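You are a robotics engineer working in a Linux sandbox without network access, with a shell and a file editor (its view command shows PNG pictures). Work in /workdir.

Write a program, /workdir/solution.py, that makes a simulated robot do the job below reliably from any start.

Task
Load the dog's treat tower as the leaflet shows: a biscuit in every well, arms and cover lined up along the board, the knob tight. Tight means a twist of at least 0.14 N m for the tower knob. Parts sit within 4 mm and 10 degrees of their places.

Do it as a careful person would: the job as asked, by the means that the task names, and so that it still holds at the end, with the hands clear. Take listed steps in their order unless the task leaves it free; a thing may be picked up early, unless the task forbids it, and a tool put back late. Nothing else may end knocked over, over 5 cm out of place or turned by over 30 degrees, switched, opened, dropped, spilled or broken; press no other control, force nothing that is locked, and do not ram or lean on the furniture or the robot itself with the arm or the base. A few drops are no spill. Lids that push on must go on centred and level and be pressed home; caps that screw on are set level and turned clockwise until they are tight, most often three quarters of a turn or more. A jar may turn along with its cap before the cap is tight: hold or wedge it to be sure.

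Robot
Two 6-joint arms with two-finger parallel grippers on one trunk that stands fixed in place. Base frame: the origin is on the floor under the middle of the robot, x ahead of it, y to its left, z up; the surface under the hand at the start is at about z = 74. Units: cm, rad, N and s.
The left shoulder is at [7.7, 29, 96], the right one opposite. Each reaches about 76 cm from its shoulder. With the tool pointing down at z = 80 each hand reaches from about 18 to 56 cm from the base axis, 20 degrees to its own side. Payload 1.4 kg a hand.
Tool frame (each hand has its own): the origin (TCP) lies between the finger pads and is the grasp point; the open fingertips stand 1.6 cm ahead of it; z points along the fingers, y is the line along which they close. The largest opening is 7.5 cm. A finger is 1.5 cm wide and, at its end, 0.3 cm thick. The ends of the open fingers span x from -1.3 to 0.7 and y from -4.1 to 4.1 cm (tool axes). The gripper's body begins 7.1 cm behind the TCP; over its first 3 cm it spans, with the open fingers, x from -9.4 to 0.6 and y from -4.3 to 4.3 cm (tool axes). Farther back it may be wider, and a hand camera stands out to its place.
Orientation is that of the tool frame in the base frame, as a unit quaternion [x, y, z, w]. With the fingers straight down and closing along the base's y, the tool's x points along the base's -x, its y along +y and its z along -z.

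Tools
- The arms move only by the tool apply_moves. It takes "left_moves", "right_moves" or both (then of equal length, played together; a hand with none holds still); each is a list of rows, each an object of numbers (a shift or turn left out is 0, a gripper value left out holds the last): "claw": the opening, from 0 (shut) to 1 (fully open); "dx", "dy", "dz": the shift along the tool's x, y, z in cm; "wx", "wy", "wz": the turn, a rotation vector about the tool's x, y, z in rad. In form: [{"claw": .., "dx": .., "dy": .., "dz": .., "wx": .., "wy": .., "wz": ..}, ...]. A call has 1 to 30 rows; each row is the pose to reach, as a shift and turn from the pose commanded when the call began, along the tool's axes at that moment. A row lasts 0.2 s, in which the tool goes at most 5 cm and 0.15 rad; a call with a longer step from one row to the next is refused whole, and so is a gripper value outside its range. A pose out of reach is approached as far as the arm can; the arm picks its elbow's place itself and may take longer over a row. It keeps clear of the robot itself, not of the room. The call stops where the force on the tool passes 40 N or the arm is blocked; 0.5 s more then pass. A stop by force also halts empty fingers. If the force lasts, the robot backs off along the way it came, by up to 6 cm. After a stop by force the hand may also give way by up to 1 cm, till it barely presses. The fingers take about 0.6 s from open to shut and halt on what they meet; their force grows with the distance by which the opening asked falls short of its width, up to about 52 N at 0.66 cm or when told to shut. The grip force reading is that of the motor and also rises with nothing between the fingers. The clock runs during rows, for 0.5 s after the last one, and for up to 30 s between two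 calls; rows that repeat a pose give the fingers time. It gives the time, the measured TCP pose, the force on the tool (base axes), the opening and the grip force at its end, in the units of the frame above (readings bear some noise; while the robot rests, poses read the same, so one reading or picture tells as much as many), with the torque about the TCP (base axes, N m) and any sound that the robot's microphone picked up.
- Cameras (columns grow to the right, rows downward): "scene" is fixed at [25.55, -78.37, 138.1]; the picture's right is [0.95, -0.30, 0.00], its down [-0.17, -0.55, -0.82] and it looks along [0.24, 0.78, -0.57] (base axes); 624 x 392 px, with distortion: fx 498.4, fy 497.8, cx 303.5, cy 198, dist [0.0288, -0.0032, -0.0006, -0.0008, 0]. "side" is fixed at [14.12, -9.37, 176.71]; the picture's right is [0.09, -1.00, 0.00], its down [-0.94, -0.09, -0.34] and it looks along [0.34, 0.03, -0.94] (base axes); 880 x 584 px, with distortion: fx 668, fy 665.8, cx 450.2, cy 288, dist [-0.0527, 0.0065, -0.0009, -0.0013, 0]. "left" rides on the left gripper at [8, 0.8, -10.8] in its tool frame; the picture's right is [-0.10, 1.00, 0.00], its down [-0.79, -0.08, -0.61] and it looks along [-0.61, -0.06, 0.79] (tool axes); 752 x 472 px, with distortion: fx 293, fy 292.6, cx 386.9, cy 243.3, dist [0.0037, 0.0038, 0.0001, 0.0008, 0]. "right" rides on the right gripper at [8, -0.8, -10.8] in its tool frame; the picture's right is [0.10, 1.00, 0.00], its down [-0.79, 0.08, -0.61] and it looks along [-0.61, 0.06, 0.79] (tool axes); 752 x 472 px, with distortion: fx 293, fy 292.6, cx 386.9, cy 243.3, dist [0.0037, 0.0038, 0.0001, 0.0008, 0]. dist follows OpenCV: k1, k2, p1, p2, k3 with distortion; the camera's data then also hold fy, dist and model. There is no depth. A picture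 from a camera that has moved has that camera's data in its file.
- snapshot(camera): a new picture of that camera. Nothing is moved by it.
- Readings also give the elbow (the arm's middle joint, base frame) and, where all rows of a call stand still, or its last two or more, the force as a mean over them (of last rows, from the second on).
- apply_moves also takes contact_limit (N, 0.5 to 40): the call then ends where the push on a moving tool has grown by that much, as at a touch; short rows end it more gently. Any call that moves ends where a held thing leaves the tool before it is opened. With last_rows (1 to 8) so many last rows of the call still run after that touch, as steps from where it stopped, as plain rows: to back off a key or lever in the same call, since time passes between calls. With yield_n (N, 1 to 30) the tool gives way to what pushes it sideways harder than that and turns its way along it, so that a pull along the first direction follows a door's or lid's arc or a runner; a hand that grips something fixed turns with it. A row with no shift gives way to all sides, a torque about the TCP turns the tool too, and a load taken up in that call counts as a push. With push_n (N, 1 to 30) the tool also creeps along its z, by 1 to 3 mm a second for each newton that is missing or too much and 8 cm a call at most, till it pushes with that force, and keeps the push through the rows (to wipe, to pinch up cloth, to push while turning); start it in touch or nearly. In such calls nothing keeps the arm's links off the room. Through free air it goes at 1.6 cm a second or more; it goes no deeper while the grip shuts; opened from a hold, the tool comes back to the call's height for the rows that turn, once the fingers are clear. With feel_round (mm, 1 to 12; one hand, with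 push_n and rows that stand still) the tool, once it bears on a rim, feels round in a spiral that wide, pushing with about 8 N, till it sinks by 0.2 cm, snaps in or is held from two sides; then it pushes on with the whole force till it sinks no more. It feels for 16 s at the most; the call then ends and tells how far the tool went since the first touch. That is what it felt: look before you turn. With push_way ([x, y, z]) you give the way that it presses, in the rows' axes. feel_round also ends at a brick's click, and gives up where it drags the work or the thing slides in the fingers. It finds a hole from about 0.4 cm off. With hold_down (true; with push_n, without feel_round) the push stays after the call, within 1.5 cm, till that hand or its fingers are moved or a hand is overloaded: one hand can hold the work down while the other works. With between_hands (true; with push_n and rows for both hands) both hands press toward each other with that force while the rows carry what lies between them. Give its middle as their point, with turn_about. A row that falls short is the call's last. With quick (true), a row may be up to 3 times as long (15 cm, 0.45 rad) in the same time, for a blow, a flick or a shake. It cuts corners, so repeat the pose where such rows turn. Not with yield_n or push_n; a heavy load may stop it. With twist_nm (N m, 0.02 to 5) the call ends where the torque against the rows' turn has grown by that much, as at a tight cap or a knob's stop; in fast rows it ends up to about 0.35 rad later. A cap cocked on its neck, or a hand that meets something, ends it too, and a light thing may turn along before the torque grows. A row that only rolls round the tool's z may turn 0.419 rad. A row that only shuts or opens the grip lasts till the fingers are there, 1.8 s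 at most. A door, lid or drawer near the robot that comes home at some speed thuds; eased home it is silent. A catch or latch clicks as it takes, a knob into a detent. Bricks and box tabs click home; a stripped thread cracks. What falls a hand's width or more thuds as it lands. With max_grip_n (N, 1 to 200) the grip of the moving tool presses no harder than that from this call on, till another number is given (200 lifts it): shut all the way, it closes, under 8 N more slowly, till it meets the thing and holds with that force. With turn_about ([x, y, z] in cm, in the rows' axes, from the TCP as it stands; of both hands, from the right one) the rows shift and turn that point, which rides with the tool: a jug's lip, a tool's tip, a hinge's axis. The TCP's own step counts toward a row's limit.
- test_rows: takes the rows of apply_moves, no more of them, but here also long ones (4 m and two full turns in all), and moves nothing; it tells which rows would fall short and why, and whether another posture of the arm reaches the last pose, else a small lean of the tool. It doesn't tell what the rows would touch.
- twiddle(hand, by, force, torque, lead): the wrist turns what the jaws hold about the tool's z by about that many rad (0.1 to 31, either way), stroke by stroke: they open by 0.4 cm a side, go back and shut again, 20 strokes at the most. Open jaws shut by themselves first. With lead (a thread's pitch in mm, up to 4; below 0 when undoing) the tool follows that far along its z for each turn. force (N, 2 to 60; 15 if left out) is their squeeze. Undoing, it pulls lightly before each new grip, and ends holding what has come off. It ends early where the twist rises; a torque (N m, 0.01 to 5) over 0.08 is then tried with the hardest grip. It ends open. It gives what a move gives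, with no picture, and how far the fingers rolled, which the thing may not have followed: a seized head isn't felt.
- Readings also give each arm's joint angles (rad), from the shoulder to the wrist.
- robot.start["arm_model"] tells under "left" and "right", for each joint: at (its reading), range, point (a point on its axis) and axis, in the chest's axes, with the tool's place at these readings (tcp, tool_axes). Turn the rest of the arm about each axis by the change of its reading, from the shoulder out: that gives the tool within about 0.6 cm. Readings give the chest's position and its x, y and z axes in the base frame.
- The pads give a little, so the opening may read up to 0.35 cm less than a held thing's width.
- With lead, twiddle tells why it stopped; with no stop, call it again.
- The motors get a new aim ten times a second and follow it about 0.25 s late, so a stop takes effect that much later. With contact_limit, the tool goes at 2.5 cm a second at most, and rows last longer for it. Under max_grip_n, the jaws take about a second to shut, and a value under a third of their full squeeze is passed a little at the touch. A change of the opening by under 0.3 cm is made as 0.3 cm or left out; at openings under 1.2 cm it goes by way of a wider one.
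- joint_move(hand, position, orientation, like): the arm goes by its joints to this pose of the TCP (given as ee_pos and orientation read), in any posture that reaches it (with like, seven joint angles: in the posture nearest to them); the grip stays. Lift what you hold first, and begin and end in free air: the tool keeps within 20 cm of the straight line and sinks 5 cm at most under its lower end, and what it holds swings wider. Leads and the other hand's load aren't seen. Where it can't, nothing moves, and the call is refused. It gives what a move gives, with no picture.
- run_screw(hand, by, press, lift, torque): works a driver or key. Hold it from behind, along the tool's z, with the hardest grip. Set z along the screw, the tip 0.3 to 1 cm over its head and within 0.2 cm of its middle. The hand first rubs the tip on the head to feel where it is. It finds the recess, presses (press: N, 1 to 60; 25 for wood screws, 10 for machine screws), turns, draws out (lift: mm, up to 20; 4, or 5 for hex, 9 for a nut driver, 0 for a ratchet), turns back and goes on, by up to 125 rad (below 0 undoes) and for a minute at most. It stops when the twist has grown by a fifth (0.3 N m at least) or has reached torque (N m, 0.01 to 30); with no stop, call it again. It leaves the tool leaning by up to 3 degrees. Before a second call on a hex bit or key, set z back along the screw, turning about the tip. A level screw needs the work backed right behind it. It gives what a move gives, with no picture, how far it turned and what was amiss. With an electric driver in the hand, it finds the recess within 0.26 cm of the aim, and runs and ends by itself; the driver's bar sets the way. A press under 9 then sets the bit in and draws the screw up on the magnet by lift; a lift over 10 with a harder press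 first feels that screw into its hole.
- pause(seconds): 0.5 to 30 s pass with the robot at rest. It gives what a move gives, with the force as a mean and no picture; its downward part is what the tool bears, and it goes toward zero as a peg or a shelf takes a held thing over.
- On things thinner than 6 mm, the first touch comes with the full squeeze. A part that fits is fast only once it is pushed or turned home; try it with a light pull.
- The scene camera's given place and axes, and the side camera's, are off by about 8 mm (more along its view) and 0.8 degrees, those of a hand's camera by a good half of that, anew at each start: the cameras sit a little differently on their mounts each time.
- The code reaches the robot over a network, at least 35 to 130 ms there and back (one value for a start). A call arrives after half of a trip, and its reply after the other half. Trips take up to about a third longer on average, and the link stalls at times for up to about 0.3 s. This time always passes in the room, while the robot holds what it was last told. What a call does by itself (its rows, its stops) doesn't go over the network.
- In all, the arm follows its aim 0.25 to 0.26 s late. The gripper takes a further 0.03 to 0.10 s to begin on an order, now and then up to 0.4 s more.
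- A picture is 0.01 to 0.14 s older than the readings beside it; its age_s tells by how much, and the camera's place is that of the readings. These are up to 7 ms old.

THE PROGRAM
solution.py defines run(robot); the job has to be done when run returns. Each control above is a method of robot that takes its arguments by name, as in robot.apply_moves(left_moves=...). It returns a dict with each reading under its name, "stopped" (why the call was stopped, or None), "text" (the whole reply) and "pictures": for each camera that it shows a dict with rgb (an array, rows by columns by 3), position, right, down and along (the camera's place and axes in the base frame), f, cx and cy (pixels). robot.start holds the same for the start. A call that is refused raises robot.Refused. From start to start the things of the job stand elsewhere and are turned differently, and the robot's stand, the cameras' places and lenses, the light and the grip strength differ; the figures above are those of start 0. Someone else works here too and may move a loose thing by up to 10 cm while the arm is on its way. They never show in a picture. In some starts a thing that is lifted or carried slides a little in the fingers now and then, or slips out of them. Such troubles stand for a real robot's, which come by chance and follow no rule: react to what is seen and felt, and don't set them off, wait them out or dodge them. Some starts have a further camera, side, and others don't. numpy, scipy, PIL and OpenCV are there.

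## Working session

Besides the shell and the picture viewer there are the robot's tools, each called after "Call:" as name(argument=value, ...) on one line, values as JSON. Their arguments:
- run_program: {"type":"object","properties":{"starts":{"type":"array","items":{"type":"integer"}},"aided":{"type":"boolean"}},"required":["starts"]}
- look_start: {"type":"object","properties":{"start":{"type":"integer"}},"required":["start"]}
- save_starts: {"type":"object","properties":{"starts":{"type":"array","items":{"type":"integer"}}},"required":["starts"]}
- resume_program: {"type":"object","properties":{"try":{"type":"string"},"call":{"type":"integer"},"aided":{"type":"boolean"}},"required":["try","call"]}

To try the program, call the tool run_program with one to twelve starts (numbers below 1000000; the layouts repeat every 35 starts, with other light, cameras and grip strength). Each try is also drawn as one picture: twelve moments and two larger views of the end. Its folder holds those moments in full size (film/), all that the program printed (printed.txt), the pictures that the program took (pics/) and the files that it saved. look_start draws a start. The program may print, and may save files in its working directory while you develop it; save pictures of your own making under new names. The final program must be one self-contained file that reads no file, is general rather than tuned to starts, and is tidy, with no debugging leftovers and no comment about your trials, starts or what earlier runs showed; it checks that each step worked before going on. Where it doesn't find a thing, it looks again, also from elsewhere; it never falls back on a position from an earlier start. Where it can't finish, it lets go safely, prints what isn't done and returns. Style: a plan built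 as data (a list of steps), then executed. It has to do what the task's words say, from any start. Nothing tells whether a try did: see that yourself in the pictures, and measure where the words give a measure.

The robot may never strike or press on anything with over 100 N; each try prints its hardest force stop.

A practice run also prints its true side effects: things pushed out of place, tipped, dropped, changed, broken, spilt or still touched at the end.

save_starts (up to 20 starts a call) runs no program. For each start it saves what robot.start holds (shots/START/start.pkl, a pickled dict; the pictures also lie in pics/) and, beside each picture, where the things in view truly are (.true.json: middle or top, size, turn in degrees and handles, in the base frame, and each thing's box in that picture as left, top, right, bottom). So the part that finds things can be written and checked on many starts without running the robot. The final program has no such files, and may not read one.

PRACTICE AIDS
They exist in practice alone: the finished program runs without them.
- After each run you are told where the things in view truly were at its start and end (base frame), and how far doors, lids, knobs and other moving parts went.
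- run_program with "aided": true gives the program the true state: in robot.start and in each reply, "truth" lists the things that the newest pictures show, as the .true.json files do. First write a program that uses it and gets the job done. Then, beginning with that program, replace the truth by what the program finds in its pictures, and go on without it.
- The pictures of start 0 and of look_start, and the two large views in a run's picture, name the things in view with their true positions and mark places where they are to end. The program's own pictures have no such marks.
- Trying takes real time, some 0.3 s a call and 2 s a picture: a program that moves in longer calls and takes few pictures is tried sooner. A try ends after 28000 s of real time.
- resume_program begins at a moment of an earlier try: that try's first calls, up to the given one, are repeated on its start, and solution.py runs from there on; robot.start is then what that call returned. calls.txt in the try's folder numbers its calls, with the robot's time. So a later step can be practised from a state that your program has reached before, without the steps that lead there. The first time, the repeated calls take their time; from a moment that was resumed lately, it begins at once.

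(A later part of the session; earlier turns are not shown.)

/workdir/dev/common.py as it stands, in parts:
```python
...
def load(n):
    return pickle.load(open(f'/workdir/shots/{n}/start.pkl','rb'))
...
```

```bash
cd /workdir; ls; ls src dev runs; wc -l src/* dev/*.py; cat src/a_head.py src/b_shapes.py
```

```text
dev
pics
runs
shots
solution.py
src
start0
dev:
a.png
b.png
colstat.py
common.py
e1.py
explib.py
kin.py
m_scene0.png
m_scene1.png
m_side0.png
m_side1.png
shapefit.py
t1.py
t2.py
tri.py
vis.py

runs:
002_start1
004_start0
005_start0
006_start0
006_start1
007_start0
007_start35
007_start4

src:
a_head.py
b_shapes.py
c_vision.py
   79 src/a_head.py
  130 src/b_shapes.py
  234 src/c_vision.py
   35 dev/colstat.py
   18 dev/common.py
   30 dev/e1.py
   14 dev/explib.py
   33 dev/kin.py
   52 dev/shapefit.py
   15 dev/t1.py
   23 dev/t2.py
   14 dev/tri.py
   34 dev/vis.py
  711 total
"""Loads the dog's treat tower: arm, two biscuits (three times), cover, knob."""
import cv2
import numpy as np
from scipy.spatial import ConvexHull
from scipy.spatial.transform import Rotation

# ---------------------------------------------------------------- sizes (cm)
TABLE = 74.0
BOARD_L, BOARD_W, BOARD_H, BOARD_CORNER = 28.0, 17.0, 3.0, 2.4
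POST_R, POST_H, STUD_R, STUD_TOP = 0.8, 11.6, 0.4, 12.9
END_R, WAIST, WELL_AT, WELL_R, WELL_DEPTH, HOLE_R = 2.9, 4.2, 6.85, 1.95, 1.8, 0.87
ARM_H, COVER_H = 2.4, 1.4
BISCUIT_R, BISCUIT_H = 1.5, 1.5
KNOB_R, KNOB_H, KNOB_SIDES = 2.0, 2.4, 12
FULL_GAP = 7.5
UP = np.array([0.0, 0.0, 1.0])


# ---------------------------------------------------------------- poses
def turn(v):
    return cv2.Rodrigues(np.asarray(v, float))[0]


def turn_vector(R):
    return Rotation.from_matrix(R).as_rotvec()


def pose(p=(0, 0, 0), R=np.eye(3)):
    T = np.eye(4)
    T[:3, :3], T[:3, 3] = R, p
    return T


def flat(x, y, z, yaw=0.0):
    return pose((x, y, z), turn(UP * yaw))


def inverse(T):
    return pose(-T[:3, :3].T @ T[:3, 3], T[:3, :3].T)


def carry(T, points):
    return np.asarray(points, float) @ T[:3, :3].T + T[:3, 3]


def yaw_of(T):
    return np.arctan2(T[1, 0], T[0, 0])


def wrap(angle, period=2 * np.pi):
    return (angle + period / 2) % period - period / 2


def heading(yaw):
    return np.array([np.cos(yaw), np.sin(yaw), 0.0])


def length(v):
    return float(np.linalg.norm(v))


def twist(T, target):
    """The shift and the turn, in base axes, that lead from one pose to another."""
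    return np.r_[target[:3, 3] - T[:3, 3], turn_vector(target[:3, :3] @ T[:3, :3].T)]


def twisted(T, step):
    return pose(T[:3, 3] + step[:3], turn(step[3:]) @ T[:3, :3])


def shifted(T, shift):
    return pose(T[:3, 3] + shift, T[:3, :3])


def tool_pose(p, yaw, tilt):
    """Fingers down, closing level, and swung by tilt toward the heading yaw."""
    return pose(p, turn(UP * yaw) @ turn([0, -tilt, 0]) @ np.diag([-1.0, 1.0, -1.0]))


# ---------------------------------------------------------------- shapes
class Solid:
    """A convex body: its faces, and points along its edges that may lie on its outline."""

    def __init__(self, corners, spacing=0.45):
        self.corners = corners = np.asarray(corners, float)
        hull = ConvexHull(corners)
        self.planes = np.unique(hull.equations.round(6), axis=0)
        self.middle = (corners.min(0) + corners.max(0)) / 2
        self.radius = np.linalg.norm(corners - self.middle, axis=1).max()
        rows = []
        for face, others in enumerate(hull.neighbors):
            for k, other in enumerate(others):
                one, two = hull.equations[face], hull.equations[other]
                if other > face and one[:3] @ two[:3] < 0.99999:
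                    a, b = corners[np.delete(hull.simplices[face], k)]
                    n = int(np.ceil(length(b - a) / spacing))
                    rows += [np.r_[a + (b - a) * (i + 0.5) / n, (b - a) / n, one[:3], two[:3]] for i in range(n)]
        self.points, self.steps, self.face_a, self.face_b = np.split(np.array(rows), 4, axis=1)

    def outline(self, eye):
        """Points, edge steps and outward directions of the outline as seen from eye."""
        sight = eye - self.points
        on = (sight * self.face_a).sum(1) * (sight * self.face_b).sum(1) < 0
        return self.points[on], self.steps[on], (self.face_a + self.face_b)[on]

    def entry(self, eye, points, grow=0.0):
        """Where each ray from eye enters the body (1 is at its point; inf is a miss)."""
        rays = points - eye
        out = np.full(len(points), np.inf)
        near = (np.linalg.norm(np.cross(rays, self.middle - eye), axis=1)
                < (self.radius + 2 * grow + 0.1) * np.linalg.norm(rays, axis=1))
        if near.any():
            room = grow - self.planes[:, 3] - self.planes[:, :3] @ eye
            rate = rays[near] @ self.planes[:, :3].T
            rate[np.abs(rate) < 1e-9] = 1e-9
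            at = room / rate
            first = np.where(rate < 0, at, 0).max(1)
            last = np.where(rate > 0, at, np.inf).min(1)
            out[near] = np.where(first < last, first, np.inf)
        return out

    def distance(self, points):
        return (points @ self.planes[:, :3].T + self.planes[:, 3]).max(1)


def circle(radius, sides=32, x=0.0):
    a = np.arange(sides) * 2 * np.pi / sides
    return np.c_[x + radius * np.cos(a), radius * np.sin(a)]


def rounded_rectangle(half_x, half_y, corner):
    a = np.linspace(0, np.pi / 2, 7)
    quarter = np.c_[half_x - corner + corner * np.cos(a), half_y - corner + corner * np.sin(a)]
    return np.vstack([quarter * (i, j) for i in (1, -1) for j in (1, -1)])


def prism(outline, low, high, bevel):
    """An upright prism with bevelled rims; outline(inset) gives its corners."""
    rings = [(bevel, low), (0, low + bevel), (0, high - bevel), (bevel, high)]
    return Solid(np.vstack([np.c_[outline(i), np.full(len(outline(i)), z)] for i, z in rings]))


def box(xs, ys, zs):
    return Solid([(x, y, z) for x in xs for y in ys for z in zs], spacing=2.0)


class Shape:
    """Convex bodies, and round holes (x, radius) in the top face."""

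    def __init__(self, solids, height, holes=()):
        self.solids, self.height, self.holes = solids, height, holes

    def hole_rims(self, eye):
        """Points, edge steps and directions into the hole, for what shows of each dark opening."""
        for x, radius in self.holes if eye[2] > self.height + 1 else ():
            centre = np.array([x, 0, 0])
            way = np.c_[circle(1.0, 24), np.zeros(24)]
            rings = [(radius + HOLE_BEVEL, self.height), (radius, self.height - HOLE_BEVEL)]
            for (r, z), (r_other, z_other) in (rings, rings[::-1]):
                points = centre + way * r + UP * z
                through = eye + (points - eye) * (z_other - eye[2]) / (z - eye[2])
                on = np.linalg.norm((through - centre)[:, :2], axis=1) < r_other
                yield points[on], np.cross(UP, way[on]) * r * np.pi / 12, -way[on]


HOLE_BEVEL = 0.1
ARM_BEVEL, BOARD_BEVEL = 0.06, 0.15


def swivel_shape(height, wells):
    def waist(inset):
        return np.array([(x, y * (WAIST / 2 - inset)) for x in (-WELL_AT, WELL_AT) for y in (-1, 1)])

    ends = [prism(lambda inset, x=x: circle(END_R - inset, x=x), 0, height, ARM_BEVEL) for x in (-WELL_AT, WELL_AT)]
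    holes = [(0, HOLE_R)] + [(x, WELL_R) for x in (-WELL_AT, WELL_AT) if wells]
    return Shape(ends + [prism(waist, 0, height, ARM_BEVEL)], height, holes)


def make_shapes():
    return {
        "arm": swivel_shape(ARM_H, True),
        "cover": swivel_shape(COVER_H, False),
        "biscuit": Shape([prism(lambda i: circle(BISCUIT_R - i, 24), 0, BISCUIT_H, 0.1)], BISCUIT_H),
        "knob": Shape([prism(lambda i: circle(KNOB_R - i, KNOB_SIDES), 0, KNOB_H, 0.04)], KNOB_H),
        "board": Shape([prism(lambda i: rounded_rectangle(BOARD_L / 2 - i, BOARD_W / 2 - i, BOARD_CORNER - i),
                              0, BOARD_H, BOARD_BEVEL)], BOARD_H),
        "post": Shape([prism(lambda i: circle(POST_R - i, 24), BOARD_H - 0.3, POST_H, 0.25),
                       prism(lambda i: circle(STUD_R - i, 16), POST_H - 0.2, STUD_TOP, 0.08)], STUD_TOP),
    }


SHAPES = make_shapes()

# A finger's sections: z, far x, near x, and its inner and outer face from the pad's plane.
FINGER = [(1.6, -0.1, 0.7, 0.0, 0.15), (-0.7, -1.6, 0.7, 0.02, 0.62), (-4.7, -4.5, 0.7, 0.25, 2.35),
          (-5.7, -5.0, 0.7, 0.3, 2.35)]


def finger_shape(side):
    def section(z, far, near, inner, outer):
        return [(x, side * y, z) for x in (far, near) for y in (inner, outer)]

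    return Shape([Solid(section(*a) + section(*b), 0.25) for a, b in zip(FINGER, FINGER[1:])], 0.0)


FINGERS = {side: finger_shape(side) for side in (-1, 1)}
PALM = Shape([box((-9.4, 0.7), (-6.2, 6.2), (-7.1, -5.7)), box((-9.4, 0.7), (-4.6, 4.6), (-20.0, -7.1))], 0.0)
```

```bash
cd /workdir; cat src/c_vision.py; cat dev/kin.py dev/explib.py dev/vis.py dev/common.py
```

```text
# ---------------------------------------------------------------- vision
class Body:
    """A pose, given in its parent's frame, and how far a fit may move it along its own six axes."""

    def __init__(self, name, local, shape=None, colour=None, parent=None, doubt=0.0):
        self.name, self.local, self.shape, self.colour, self.parent = name, local, shape, colour, parent
        self.doubt = np.zeros(6) + doubt
        self.support = self.seen = 0.0

    @property
    def pose(self):
        return self.local if self.parent is None else self.parent.pose @ self.local

    @property
    def place(self):
        return self.pose[:3, 3]

    def chain(self):
        return [self] + (self.parent.chain() if self.parent else [])


# Hue and its spread (degrees), and the range of saturation, of each colour.
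COLOURS = {"blue": (215, 22, 0.25, 1.0), "green": (115, 32, 0.22, 1.0), "yellow": (45, 8, 0.7, 1.0),
           "white": (40, 40, 0.0, 0.42), "red": (5, 13, 0.5, 1.0), "biscuit": (28, 7, 0.5, 0.85),
           "wood": (32, 8, 0.42, 0.78)}


def likeness(rgb, colour):
    """How well each colour fits a named one, from 0 to 1."""
    hsv = cv2.cvtColor(np.ascontiguousarray(rgb, np.float32).reshape(1, -1, 3), cv2.COLOR_RGB2HSV)
    hue, saturation, value = np.moveaxis(hsv.reshape(rgb.shape), -1, 0)
    if colour == "dark":
        return np.clip((0.6 - value) / 0.15, 0, 1) * np.clip((0.75 - saturation) / 0.3, 0, 1)
    if colour == "steel":
        return np.clip((0.65 - saturation) / 0.3, 0.1, 1)
    middle, spread, low, high = COLOURS[colour]
    off = np.maximum(low - saturation, saturation - high).clip(0) / 0.08
    tint = np.abs(wrap(hue - middle, 360)) / spread * (np.clip(saturation / 0.25, 0, 1) if low == 0 else 1)
    return np.exp(-0.5 * tint ** 4 - 0.5 * off ** 2) * np.clip(value / 0.08, 0, 1)


class View:
    """A picture and the camera that took it."""

    def __init__(self, picture, camera):
        self.rgb = cv2.GaussianBlur(picture["rgb"].astype(np.float32) / 255, (0, 0), 0.7)
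        self.focus = np.array([picture["f"], picture.get("fy", picture["f"])])
        self.centre = np.array([picture["cx"], picture["cy"]]) + PIXEL_OFFSET
        self.dist = picture.get("dist", np.zeros(5))
        self.size = np.array(self.rgb.shape[1::-1])
        self.camera = camera

    def project(self, points):
        """Pixels of points in the base frame, and whether they lie in the picture."""
        q = carry(inverse(self.camera.pose), points)
        x, y = (q[:, :2] / np.maximum(q[:, 2:], 0.1)).clip(-2, 2).T
        k1, k2, p1, p2, k3 = self.dist
        r = x * x + y * y
        radial = 1 + r * (k1 + r * (k2 + r * k3))
        pixels = np.c_[x * radial + 2 * p1 * x * y + p2 * (r + 2 * x * x),
                       y * radial + p1 * (r + 2 * y * y) + 2 * p2 * x * y] * self.focus + self.centre
        return pixels, (q[:, 2] > 1.5) & (pixels > 3).all(1) & (pixels < self.size - 4).all(1)

    def slopes(self, points):
        """How the pixels change with the points: one 2 x 3 matrix each."""
        R = self.camera.pose[:3, :3]
        q = (points - self.camera.place) @ R
        S = np.zeros((len(q), 2, 3))
        S[:, 0, 0] = S[:, 1, 1] = 1
        S[:, :, 2] = -q[:, :2] / q[:, 2:]
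        return (S * self.focus[:, None] / q[:, 2, None, None]) @ R.T

    def colours(self, pixels):
        pixels = pixels.astype(np.float32)
        return cv2.remap(self.rgb, pixels[..., 0], pixels[..., 1], cv2.INTER_LINEAR, borderMode=cv2.BORDER_REPLICATE)

    def hidden(self, points, bodies, grow=0.0):
        """Which points have one of the bodies in front of them."""
        out = np.zeros(len(points), bool)
        for body in bodies:
            back = inverse(body.pose)
            eye, local = carry(back, self.camera.place), carry(back, points)
            for solid in body.shape.solids:
                out |= solid.entry(eye, local, grow if body.colour in ("dark", None) else -0.03) < 0.995
        return out


PIXEL_OFFSET = -0.5


def camera_pose(picture):
    axes = np.c_[picture["right"], picture["down"], picture["along"]]
    return pose(picture["position"], Rotation.from_matrix(axes).as_matrix())


class Edges:
    """The visible outline of one body in one view, and the picture's edges across it."""
    STEP = 0.5

    def __init__(self, view, body, others, reach):
        self.view, self.body = view, body
        T = body.pose
        eye = carry(inverse(T), view.camera.place)
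        groups = []
        for solid in body.shape.solids:
            points, steps, outward = solid.outline(eye)
            free = np.ones(len(points), bool)
            for other in body.shape.solids:
                if other is not solid:
                    free &= np.isinf(other.entry(eye, points, -0.005))
            groups.append(np.c_[points, steps, outward, np.zeros(len(points))][free])
        groups += [np.c_[np.hstack(rim), np.ones(len(rim[0]))] for rim in body.shape.hole_rims(eye)]
        rows = np.vstack(groups)
        rows = rows[view.project(carry(T, rows[:, :3]))[1]]
        rows = rows[~view.hidden(carry(T, rows[:, :3]), others, 0.12)]
        self.points, self.rim = rows[:, :3], rows[:, 9] > 0
        self.count = len(rows)
        if self.count:
            world = carry(T, self.points)
            S = view.slopes(world)
            along = np.einsum("nij,nj->ni", S, rows[:, 3:6] @ T[:3, :3].T)
            size = np.linalg.norm(along, axis=1) + 1e-9
            normal = np.c_[along[:, 1], -along[:, 0]] / size[:, None]
            outward = np.einsum("nij,nj->ni", S, rows[:, 6:9] @ T[:3, :3].T)
            self.normal = normal * np.where((normal * outward).sum(1) < 0, -1, 1)[:, None]
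            self.weight = np.minimum(size, 6.0) / 6.0
            self.origin = view.project(world)[0]
            self.offsets = np.arange(-reach, reach + 0.1, self.STEP)
            self.score = self.edge_score(reach)

    def edge_score(self, reach):
        """Along each normal: how much the picture looks like the body's edge, and where that edge lies."""
        pad = 6
        along = np.arange(-reach - pad * self.STEP, reach + pad * self.STEP + 0.1, self.STEP)
        rgb = self.view.colours(self.origin[:, None] + self.normal[:, None] * along[None, :, None])
        like = likeness(rgb, self.body.colour)
        n = len(self.offsets)

        def at(values, k):
            return values[:, pad + k:pad + k + n]

        level = np.maximum(at(rgb, -4), at(rgb, 4)).max(2) + 0.05
        change = np.linalg.norm(at(rgb, 1) - at(rgb, -1), axis=2)
        contrast = np.linalg.norm(at(rgb, 3) - at(rgb, -3), axis=2) / level
        darker = (at(rgb, -4) - at(rgb, 4)).max(2) / level
        inside, outside = at(like, -5), at(like, 5)
        if self.body.colour in ("dark", "white"):
            sign = -1 if self.body.colour == "dark" else 1
            outside = outside * np.clip(1 - sign * (at(rgb, -5) - at(rgb, 5)).mean(2) / level / 0.2, 0, 1)
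        kind = np.where(self.rim[:, None], np.clip(darker / 0.2, 0, 1) * (0.3 + 0.7 * inside),
                        (0.05 + 0.95 * inside) * (1 - 0.8 * outside))
        before, after = np.roll(change, 1, 1), np.roll(change, -1, 1)
        peak = (change >= before) & (change > after)
        peak[:, [0, -1]] = False
        bend = np.minimum(before - 2 * change + after, -1e-9)
        self.where = self.offsets + self.STEP * (0.5 * (before - after) / bend).clip(-0.5, 0.5)
        return peak * kind * np.clip((contrast - 0.03) / 0.15, 0, 1)

    def misses(self, width):
        """For each point: how far its likeliest edge lies, and how much that edge counts."""
        world = carry(self.body.pose, self.points)
        moved = ((self.view.project(world)[0] - self.origin) * self.normal).sum(1)
        apart = self.where - moved[:, None]
        worth = self.score / (1 + (apart / width) ** 2) ** 2
        best = worth.argmax(1)
        rows = np.arange(self.count)
        return world, apart[rows, best], worth[rows, best] * self.weight


def outlines(views, bodies, blockers, reach):
    found = [Edges(view, body, [b for b in blockers if b is not body], reach) for view in views for body in bodies]
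    return [edges for edges in found if edges.count >= 4]


def rough_turn(view, sets, start, reach):
    """Turns the camera by the shift of the picture that puts most outline points on edges."""
    sets = [e for e in sets if e.view is view and view.camera not in e.body.chain()]
    if not sets:
        return
    grid = np.arange(-reach, reach + 0.1, 2.0)
    shifts = np.stack(np.meshgrid(grid, grid), -1).reshape(-1, 2)
    total = np.zeros(len(shifts))
    for e in sets:
        wide = cv2.GaussianBlur(cv2.dilate(e.score.astype(np.float32), np.ones((1, 9), np.uint8)), (9, 1), 3)
        index = ((e.normal @ shifts.T - e.offsets[0]) / e.STEP).round().astype(int).clip(0, len(e.offsets) - 1)
        total += e.weight @ np.take_along_axis(wide, index, 1) / np.sqrt(e.weight.sum() + 5)
    du, dv = shifts[(total * (1 - 0.3 * (shifts ** 2).sum(1) / reach ** 2)).argmax()] / view.focus
    view.camera.local = view.camera.local @ pose(R=turn([dv, -du, 0]))


def fit(views, bodies, blockers=(), reach=12):
    """Moves cameras and bodies, each within its doubt, until the outlines lie on the pictures' edges."""
    blockers = list(bodies) + list(blockers)
    nodes = list({id(n): n for b in list(bodies) + [v.camera for v in views] for n in b.chain() if n.doubt.any()}.values())
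    slot = {id(n): slice(6 * i, 6 * i + 6) for i, n in enumerate(nodes)}
    start = [n.local for n in nodes]
    stiffness = np.concatenate([1 / np.maximum(n.doubt, 1e-5) ** 2 for n in nodes])
    if reach > 12:
        sets = outlines(views, bodies, blockers, reach)
        for view in views:
            if view.camera.doubt[3] * view.focus[0] > 2:
                rough_turn(view, sets, start, reach)
    for stage, widths in ((min(reach, 18), (12, 9, 7, 5)), (9, (5, 4, 3, 2.2)), (4, (2, 1.5, 1.2, 1.2))):
        if stage > reach:
            continue
        sets = outlines(views, bodies, blockers, stage)
        for width in widths:
            H = np.diag(stiffness)
            away = [inverse(a) @ n.local for a, n in zip(start, nodes)]
            g = -stiffness * np.concatenate([np.r_[d[:3, 3], turn_vector(d[:3, :3])] for d in away])
            for e in sets:
                world, miss, weight = e.misses(width)
                pull = np.einsum("ni,nij->nj", e.normal, e.view.slopes(world))
                J = np.zeros((e.count, len(g)))
                for sign, chain in ((1, e.body.chain()), (-1, e.view.camera.chain())):
                    for node in chain:
                        if id(node) in slot:
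                            T = node.pose
                            J[:, slot[id(node)]] += sign * np.c_[pull @ T[:3, :3],
                                                                 np.cross(world - T[:3, 3], pull) @ T[:3, :3]]
                weight = weight / (0.7 * width) ** 2
                H += J.T @ (J * weight[:, None])
                g += J.T @ (miss * weight)
            step = np.linalg.solve(H, g)
            for node in nodes:
                s = step[slot[id(node)]]
                node.local = node.local @ pose(s[:3], turn(s[3:]))
    for body in bodies:
        own = [e for e in sets if e.body is body]
        body.seen = sum(e.weight.sum() for e in own)
        body.support = sum(e.misses(2.0)[2].sum() for e in own) / (body.seen + 1e-9)
    return sets


import numpy as np
from scipy.spatial.transform import Rotation as Rot
def rot(v): return Rot.from_rotvec(v).as_matrix()
class Kin:
    def __init__(s,start,hand):
        m=start['arm_model'][hand]
        s.idx=[i for i in range(7) if m['range'][i][1]>m['range'][i][0]]
        s.at=np.array(m['at'])[s.idx]; s.rng=np.array(m['range'])[s.idx]
        C=np.array(start['chest axes']).T; c=np.array(start['chest position'])
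        s.pt=np.array(m['point'])[s.idx]@C.T+c; ax=np.array(m['axis'])[s.idx]@C.T
        s.ax=ax/np.linalg.norm(ax,axis=1)[:,None]
        s.p=C@np.array(m['tcp'])+c; s.R=Rot.from_matrix(C@np.array(m['tool_axes']).T).as_matrix()
    def fk(s,q,full=False):
        R=np.eye(3);t=np.zeros(3);P=[];A=[]
        for i in range(6):
            P.append(R@s.pt[i]+t);A.append(R@s.ax[i])
            r=rot(s.ax[i]*(q[i]-s.at[i])); t=R@(s.pt[i]-r@s.pt[i])+t; R=R@r
        if full: return R@s.p+t,R@s.R,np.array(P),np.array(A)
        return R@s.p+t,R@s.R
    def ik(s,p,R,q=None):
        q=s.at.copy() if q is None else q.copy()
        for it in range(60):
            a,b,P,A=s.fk(q,True)
            e=np.r_[p-a,20*Rot.from_matrix(R@b.T).as_rotvec()]
            if np.linalg.norm(e)<0.01: break
            J=np.vstack([np.cross(A,a-P).T,20*A.T])
            d=J.T@np.linalg.solve(J@J.T+0.5*np.eye(6),e)
            d*=min(1,0.4/np.abs(d).max())
            q=np.clip(q+d,s.rng[:,0],s.rng[:,1])
        return q,np.linalg.norm(e)
def tool(yaw,tilt):
    R0=np.array([[-1,0,0],[0,1,0],[0,0,-1.]])
    return rot([0,0,yaw])@rot([0,-tilt,0])@R0
import pickle, time
LOG=[]
def rec(tag,r):
    LOG.append((tag,r)); print('---',tag,'pics',list(r.get('pictures',{})),'stopped',r.get('stopped'))
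    return r
def dump(): pickle.dump(LOG,open('log.pkl','wb'))
def jm(robot,h,p,R,tag=''):
    try:
        r=rec('jm '+tag,robot.joint_move(hand=h,position=[float(x) for x in p],orientation=[float(x) for x in Rot.from_matrix(R).as_quat()]))
    except robot.Refused as e:
        print('refused',tag,e); return None
    Rm=Rot.from_quat(r[h+'_orientation']).as_matrix()
    print('  t',r['time'],'err',np.round(np.array(r[h+'_ee_pos'])-p,2),np.degrees(Rot.from_matrix(Rm@R.T).as_rotvec()).round(1),r[h+'_wrist_force'],r[h+'_joint angles'])
    return r
from common import *
import glob
for f in sorted(glob.glob('/workdir/src/[a-y]_*.py')): exec(compile(open(f).read(),f,'exec'))
np.set_printoptions(precision=2,suppress=True,linewidth=170)
def draw(view,sets,scale=2):
    im=cv2.resize((view.rgb.clip(0,1)**0.8*255).astype(np.uint8),None,fx=scale,fy=scale,interpolation=cv2.INTER_CUBIC)
    for e in sets:
        if e.view is not view: continue
        w,m,wt=e.misses(2.0); u=view.project(w)[0]
        for p,q in zip(u,wt/e.weight):
            cv2.circle(im,tuple(((p+.5)*scale*8-4).astype(int)),10,(0,255,0) if q>0.4 else (255,255,0) if q>0.15 else (255,0,255),-1,cv2.LINE_AA,3)
    return im
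def ee(r,h): return pose(r[h+'_ee_pos'],Rotation.from_quat(r[h+'_orientation']).as_matrix())
def nominal_mount(h):
    s=1 if h=='left' else -1
    return pose((8.0,0.72*s,-10.72),Rotation.from_matrix(np.array([[-0.097*s,0.995,0],[-0.787,-0.077*s,-0.612],[-0.609,-0.059*s,0.791]]).T).as_matrix())
def finger_bodies(parent,gap):
    return [Body('finger',pose((0,s*gap/2,0)),FINGERS[s],'dark',parent) for s in(-1,1)]
def true_bodies(T):
    out=[]
    for t in T:
        k=t['name'].split()[0]; P=flat(*t['centre'][:2],t['foot_top_z'][0],np.radians(t['yaw']))
        if 'board' in t['name']:
            b=Body('board',P,SHAPES['board'],'wood'); out+=[b,Body('post',pose(),SHAPES['post'],'steel',b)]
        elif k in('blue','green','yellow'): out.append(Body(k,P,SHAPES['arm'],k))
        elif k=='white': out.append(Body(k,P,SHAPES['cover'],k))
        elif k=='dog': out.append(Body('biscuit',P,SHAPES['biscuit'],'biscuit'))
        elif k=='tower': out.append(Body('knob',P,SHAPES['knob'],'red'))
    return out
def logviews(f):
    L=pickle.load(open(f,'rb')); last=None
    for t,r in L:
        if 'left_ee_pos' in r: last=r
        for c,p in r.get('pictures',{}).items(): yield t,c,p,last
import pickle, json, numpy as np, cv2
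def load(n):
    return pickle.load(open(f'/workdir/shots/{n}/start.pkl','rb'))
def truth(n):
    import glob
    out={}
    for f in sorted(glob.glob(f'/workdir/shots/{n}/pics/*.true.json')):
        for t in json.load(open(f))['things']:
            out[(t['name'],tuple(t['centre']))]=t
    return list(out.values())
def save(name,rgb): cv2.imwrite('/workdir/dev/'+name, np.ascontiguousarray(rgb[...,::-1]))
def mont(ims,name,cols=2,scale=1):
    ims=[cv2.resize(a,None,fx=scale,fy=scale,interpolation=cv2.INTER_CUBIC if scale>1 else cv2.INTER_AREA) for a in ims]
    h=max(a.shape[0] for a in ims); w=max(a.shape[1] for a in ims)
    ims=[np.pad(a,((0,h-a.shape[0]),(0,w-a.shape[1]),(0,0))) for a in ims]
    while len(ims)%cols: ims.append(np.zeros_like(ims[0]))
    save(name,np.vstack([np.hstack(ims[i:i+cols]) for i in range(0,len(ims),cols)]))
def rd(f): return cv2.imread(f)[...,::-1].copy()
```

View /workdir/start0/pics/000_scene.png

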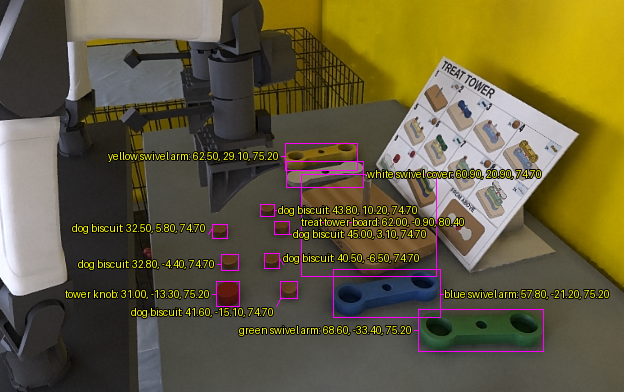

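View /workdir/start0/pics/000_side.png

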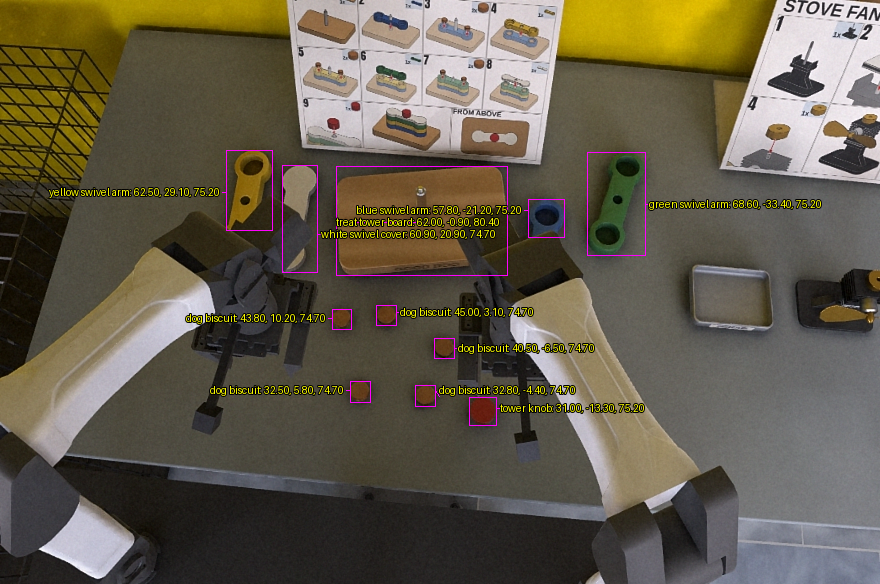

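```bash
cd /workdir; cat dev/e1.py dev/t1.py dev/t2.py dev/shapefit.py; python -c "
import json;print(json.dumps(json.load(open('shots/0/pics/000_side.true.json')),indent=0)[:2500])"; python - <<'E'
import pickle,numpy as np
s=pickle.load(open('/workdir/shots/0/start.pkl','rb'))
print(s.keys()); print(s['arm_model'])
E
```

```text
def run(robot):
    D=np.radians
    def view(h,tag,p,R,cams=None):
        if jm(robot,h,p,R,tag) is None: return
        r=rec('pause',robot.pause(seconds=1.0))
        for c in cams or [h]: rec('snap '+tag,robot.snapshot(camera=c))
    def claw(h,c):
        rec('claw',robot.apply_moves(**{h+'_moves':[{'claw':c}]*5}))
    view('left','wall',[52,42,100],tool(D(10),D(65)))
    for c in (0.66,0.33,0.0):
        claw('left',c); rec('snap fing',robot.snapshot(camera='left'))
    claw('left',1)
    view('right','wall',[55,-35,104],tool(D(0),D(70)))
    for c in (0.66,0.33,0.0):
        claw('right',c); rec('snap fing',robot.snapshot(camera='right'))
    claw('right',1)
    jm(robot,'left',[34,14,100],tool(D(-90),D(25)))
    view('right','g1',[34,-12,80],tool(0,0),['left','scene'])
    view('right','g2',[34,-12,80],tool(D(90),0),['left','scene'])
    view('right','g3',[34,-12,80],tool(D(-60),0),['left','scene'])
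    jm(robot,'right',[30,-35,100],tool(0,0))
    rng=np.random.default_rng(1)
    for h,sg in (('left',1),('right',-1)):
        for i in range(14):
            p=np.array([rng.uniform(42,58),sg*rng.uniform(3,25),rng.uniform(91,100)])
            yaw=np.arctan2(-p[1],72-p[0])+rng.uniform(-.4,.4); tilt=rng.uniform(0.1,0.6)
            view(h,'cal',p,tool(yaw,tilt))
        jm(robot,h,[30,35*sg,100],tool(0,0))
    rec('snap fixed',robot.snapshot(camera='scene'));rec('snap fixed',robot.snapshot(camera='side'))
    dump()
from vis import *
import time
ims=[]
for t,c,p,r in list(logviews('/workdir/runs/005_start0/log.pkl')):
    B=true_bodies(truth(0))
    cam=Body('cam',camera_pose(p),doubt=[1,1,1,.06,.06,.06]); T0=cam.local
    tool=Body('tool',inverse(nominal_mount(c)),parent=cam,doubt=[.4,.4,.4,.01,.01,.01])
    v=View(p,cam); F=finger_bodies(tool,7.5); palm=Body('palm',pose(),PALM,None,tool)
    t0=time.time()
    s1=fit([v],F,[palm],reach=18); tool.doubt*=0
    sets=fit([v],B,F+[palm],reach=36)
    d=twist(T0,cam.local)
    print(t,c,'%.2fs'%(time.time()-t0),d[:3],np.degrees(d[3:]),'mount',twist(nominal_mount(c),inverse(tool.local))[:3],[(b.name[:2],round(b.support,2)) for b in B+F if b.seen>5 and b.name!='biscuit'])
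    ims.append(draw(v,sets+s1))
mont([ims[i] for i in (3,6,9,15)],'a.png',2,0.62)
from shapefit import *
import vis
items=[];allb=[]
for n,fs in ((0,['005_start0','007_start0','007_start35']),(4,['007_start4'])):
  B=[b for b in true_bodies(truth(n)) if not(n==4 and b.name=='knob')]; allb+=B
  for f in fs:
    for t,c,p,r in logviews(f'/workdir/runs/{f}/log.pkl'):
        if c not in('left','right') or t.split()[-1] in('wall','fing','g1','g2','g3'): continue
        cam=Body('cam',camera_pose(p),doubt=[1,1,1,.06,.06,.06])
        tool=Body('tool',inverse(nominal_mount(c)),parent=cam,doubt=[.4,.4,.4,.01,.01,.01])
        v=View(p,cam); F=finger_bodies(tool,7.5); palm=Body('palm',pose(),PALM,None,tool)
        fit([v],F,[palm],reach=18); tool.doubt*=0
        fit([v],B,F+[palm],reach=36)
        if sum(b.seen*b.support for b in B)/sum(b.seen for b in B)>0.4: items.append((v,B,F+[palm]))
print(len(items))
for b in allb:
    if b.name!='post': b.doubt[:]=[.05,.05,0,0,0,.006]
    b.key={'blue':'arm','green':'arm','yellow':'arm','white':'cover'}.get(b.name,b.name)
def rebuild():
    S=vis.make_shapes()
    for b in allb: b.shape=S[b.key]
names='BOARD_L BOARD_W BOARD_H BOARD_CORNER BOARD_BEVEL POST_R POST_H STUD_R STUD_TOP END_R WAIST WELL_AT WELL_R HOLE_R HOLE_BEVEL ARM_BEVEL ARM_H COVER_H BISCUIT_R BISCUIT_H KNOB_R KNOB_H'.split()
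joint(items,lambda n:getattr(vis,n),lambda n,x:setattr(vis,n,x),rebuild,names,iters=7,h=0.004)
import vis
from vis import *
from scipy.spatial import cKDTree
def joint(items,get,put,rebuild,names,iters=5,sig=0.3,h=0.02):
    """items: (view,bodies,blockers)"""
    p0=np.array([get(n) for n in names]); nodes={}
    for v,B,K in items:
        for b in B+[v.camera]:
            for n in b.chain():
                if n.doubt.any(): nodes[id(n)]=n
    nodes=list(nodes.values()); slot={id(n):slice(6*i,6*i+6) for i,n in enumerate(nodes)}; N=6*len(nodes); M=len(names)
    start=[getattr(n,'prior',n.local) for n in nodes]
    st=np.r_[np.concatenate([1/np.maximum(n.doubt,1e-5)**2 for n in nodes]),np.ones(M)/sig**2]
    for it in range(iters):
        width=[3,2.5,2,1.5][it] if it<4 else 1.2
        rebuild(); sets=[(e,B+K) for v,B,K in items for e in outlines([v],B,B+K,6)]
        base=[e.misses(width) for e,_ in sets]
        Jp=[np.zeros((e.count,M)) for e,_ in sets]
        for k,nm in enumerate(names):
            x=get(nm); put(nm,x+h); rebuild()
            for (e,_),J in zip(sets,Jp):
                if not relevant(nm,e.body): continue
                T=e.body.pose; eye=carry(inverse(T),e.view.camera.place)
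                for rim in (False,True):
                    m=e.rim==rim
                    if not m.any(): continue
                    if rim: P=np.vstack([r[0] for r in e.body.shape.hole_rims(eye)])
                    else: P=np.vstack([s.outline(eye)[0] for s in e.body.shape.solids])
                    d,i=cKDTree(P).query(e.points[m])
                    J[m,k]=((e.view.project(carry(T,P[i]))[0]-e.origin[m])*e.normal[m]).sum(1)/h*(d<0.25)
            put(nm,x)
        rebuild()
        H=np.diag(st); away=[inverse(a)@n.local for a,n in zip(start,nodes)]
        g=-st*np.r_[np.concatenate([np.r_[d[:3,3],turn_vector(d[:3,:3])] for d in away]),np.array([get(n) for n in names])-p0]
        tot=0;cnt=0;r2=0
        for (e,_),(world,miss,w),J2 in zip(sets,base,Jp):
            J2=J2.clip(-80,80)
            pull=np.einsum("ni,nij->nj",e.normal,e.view.slopes(world)); J=np.zeros((e.count,N+M)); J[:,N:]=J2
            for sign,ch in((1,e.body.chain()),(-1,e.view.camera.chain())):
                for n in ch:
                    if id(n) in slot:
                        T=n.pose; J[:,slot[id(n)]]+=sign*np.c_[pull@T[:3,:3],np.cross(world-T[:3,3],pull)@T[:3,:3]]
            tot+=w.sum();cnt+=e.weight.sum();r2+=(w*miss**2).sum()
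            w=w/(0.7*width)**2; u=np.flatnonzero(np.abs(J).sum(0)); Ju=J[:,u]
            H[np.ix_(u,u)]+=Ju.T@(Ju*w[:,None]); g[u]+=Ju.T@(miss*w)
        s=np.linalg.solve(H,g)
        for n in nodes: d=s[slot[id(n)]]; n.local=n.local@pose(d[:3],turn(d[3:]))
        for nm,d in zip(names,s[N:]): put(nm,get(nm)+np.clip(d,-.15,.15))
        print(it,'support %.3f rms %.2f'%(tot/cnt,np.sqrt(r2/tot)),flush=True)
    rebuild()
    print({str(n):round(float(get(n)),3) for n in names})
def relevant(nm,b): return True
{
"time_s": 0.0,
"things": [
{
"name": "treat tower board",
"centre": [
62.0,
-0.9,
80.4
],
"size": [
28.0,
17.0,
12.9
],
"yaw": -79.0,
"tilt": 0,
"foot_top_z": [
74.0,
86.9
],
"box": [
336,
166,
507,
275
]
},
{
"name": "blue swivel arm",
"centre": [
57.8,
-21.2,
75.2
],
"size": [
19.5,
5.8,
2.4
],
"yaw": -3.0,
"tilt": 0,
"foot_top_z": [
74.0,
76.4
],
"box": [
528,
199,
564,
237
]
},
{
"name": "dog biscuit",
"centre": [
32.5,
5.8,
74.7
],
"size": [
3.0,
3.0,
1.5
],
"yaw": -61.0,
"tilt": 0,
"foot_top_z": [
74.0,
75.5
],
"box": [
350,
381,
370,
402
]
},
{
"name": "dog biscuit",
"centre": [
43.8,
10.2,
74.7
],
"size": [
3.0,
3.0,
1.5
],
"yaw": 168.0,
"tilt": 0,
"foot_top_z": [
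74.0,
75.5
],
"box": [
332,
309,
351,
329
]
},
{
"name": "yellow swivel arm",
"centre": [
62.5,
29.1,
75.2
],
"size": [
19.5,
5.8,
2.4
],
"yaw": 2.0,
"tilt": 0,
"foot_top_z": [
74.0,
76.4
],
"box": [
226,
150,
272,
230
]
},
{
"name": "dog biscuit",
"centre": [
32.8,
-4.4,
74.7
],
"size": [
3.0,
3.0,
1.5
],
"yaw": 62.0,
"tilt": 0,
"foot_top_z": [
74.0,
75.5
],
"box": [
415,
385,
435,
406
]
},
{
"name": "dog biscuit",
"centre": [
45.0,
3.1,
74.7
],
"size": [
3.0,
3.0,
1.5
],
"yaw": 107.0,
"tilt": 0,
"foot_top_z": [
74.0,
75.5
],
"box": [
376,
305,
396,
325
]
},
{
"name": "green swivel arm",
"centre": [
68.6,
-33.4,
75.2
],
"size": [
19.5,
5.8,
2.4
],
"yaw": 166.0,
"tilt": 0,
"foot_top_z": [
74.0,
76.4
],
"box": [
587,
152,
645,
255
]
},
{
"name": "dog biscuit",
"centre": [
41.6,
-15.1,
74.7
],
"size": [
3.0,
3.0,
1.5
],
"yaw": 24.0,
"tilt": 0,
"foot_top_z": [
74.0,
75.5
]
},
{
"name": "dog biscuit",
"centre": [
40.5,
-6.5,
74.7
],
"size": [
3.0,
3.0,
1.5
],
"yaw": 153.0,
"tilt": 0,
"foot_top_z": [
74.0,
75.5
],
"box": [
434,
338,
454,
358
]
},
{
"name": "white swivel cover",
"centre": [
60.9,
20.9,
74.7
],
"size": [
19.5,
5.8,
1.4
],
"yaw": 1.0,
"tilt": 0,
"foot_top_z": [
74.0,
75.4
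],
"box": [
282,
165,
317,
272
]
},
{
"name": "tower knob",
"centre": [
31.0,
-13.3,
75.2
],
"size": [
3.9,
3.9,
2.4
],
"yaw": -70.0,
"tilt": 0,
"foot_top_z": [
74.0,
76.4
],
"box": [
469,
397,
496,
425
]
}
]
}
dict_keys(['stopped', 'text', 'time', 'left_ee_pos', 'left_orientation', 'left_wrist_force', 'left_wrist_torque', 'left_finger_gap', 'left_grip_force', 'left_joint angles', 'left_elbow', 'right_ee_pos', 'right_orientation', 'right_wrist_force', 'right_wrist_torque', 'right_finger_gap', 'right_grip_force', 'right_joint angles', 'right_elbow', 'chest position', 'chest axes', 'pictures', 'arm_model'])
{'left': {'at': [0.5044, 0.19862, 0.00017, 1.65894, 1.27549, 1.58109, 0.48817], 'range': [[-2.58309, 3.01942], [-1.53589, 2.05949], [0.0, 0.0], [0.03491, 3.05433], [-1.53589, 1.53589], [0.03491, 3.10669], [-2.05949, 2.05949]], 'point': [[6.0, 30.0, -4.09], [7.75, 29.03, 0.0], [7.75, 29.03, 0.0], [12.31, 26.51, 25.88], [34.37, 14.34, 24.71], [37.88, 12.4, 17.34], [34.47, 14.33, 13.78]], 'axis': [[0.0, 0.0, -1.0], [0.4832, 0.8755, 0.0], [0.0, 0.0, 0.0], [0.4832, 0.8755, 0.0], [0.4832, 0.8755, 0.0], [0.8755, -0.4832, 0.0087], [-0.0126, -0.0048, 0.9999]], 'slides': [False, False, False, False, False, False, False], 'tcp': [30.24, 14.46, 0.63], 'tool_axes': [[-0.9998, 0.0161, -0.0125], [0.0161, 0.9999, 0.005], [0.0126, 0.0048, -0.9999]]}, 'right': {'at': [0.48468, 0.18064, 0.0, 1.5975, 1.36223, 1.55456, 0.47403], 'range': [[-2.58309, 3.01942], [-1.53589, 2.05949], [0.0, 0.0], [0.03491, 3.05433], [-1.53589, 1.53589], [0.03491, 3.10669], [-2.05949, 2.05949]], 'point': [[6.0, -30.0, -4.09], [7.77, -29.07, 0.0], [7.77, -29.07, 0.0], [11.96, -26.86, 25.97], [34.27, -15.11, 26.8], [37.78, -13.27, 19.41], [34.26, -15.05, 15.87]], 'axis': [[0.0, 0.0, 1.0], [-0.466, 0.8848, 0.0], [0.0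, 0.0, 0.0], [-0.466, 0.8848, 0.0], [-0.466, 0.8848, 0.0], [-0.8848, -0.466, -0.0013], [-0.0064, 0.015, -0.9999]], 'slides': [False, False, False, False, False, False, False], 'tcp': [29.78, -14.91, 2.8], 'tool_axes': [[-0.9999, -0.0108, 0.0062], [-0.0107, 0.9998, 0.0151], [-0.0064, 0.015, -0.9999]]}}
```

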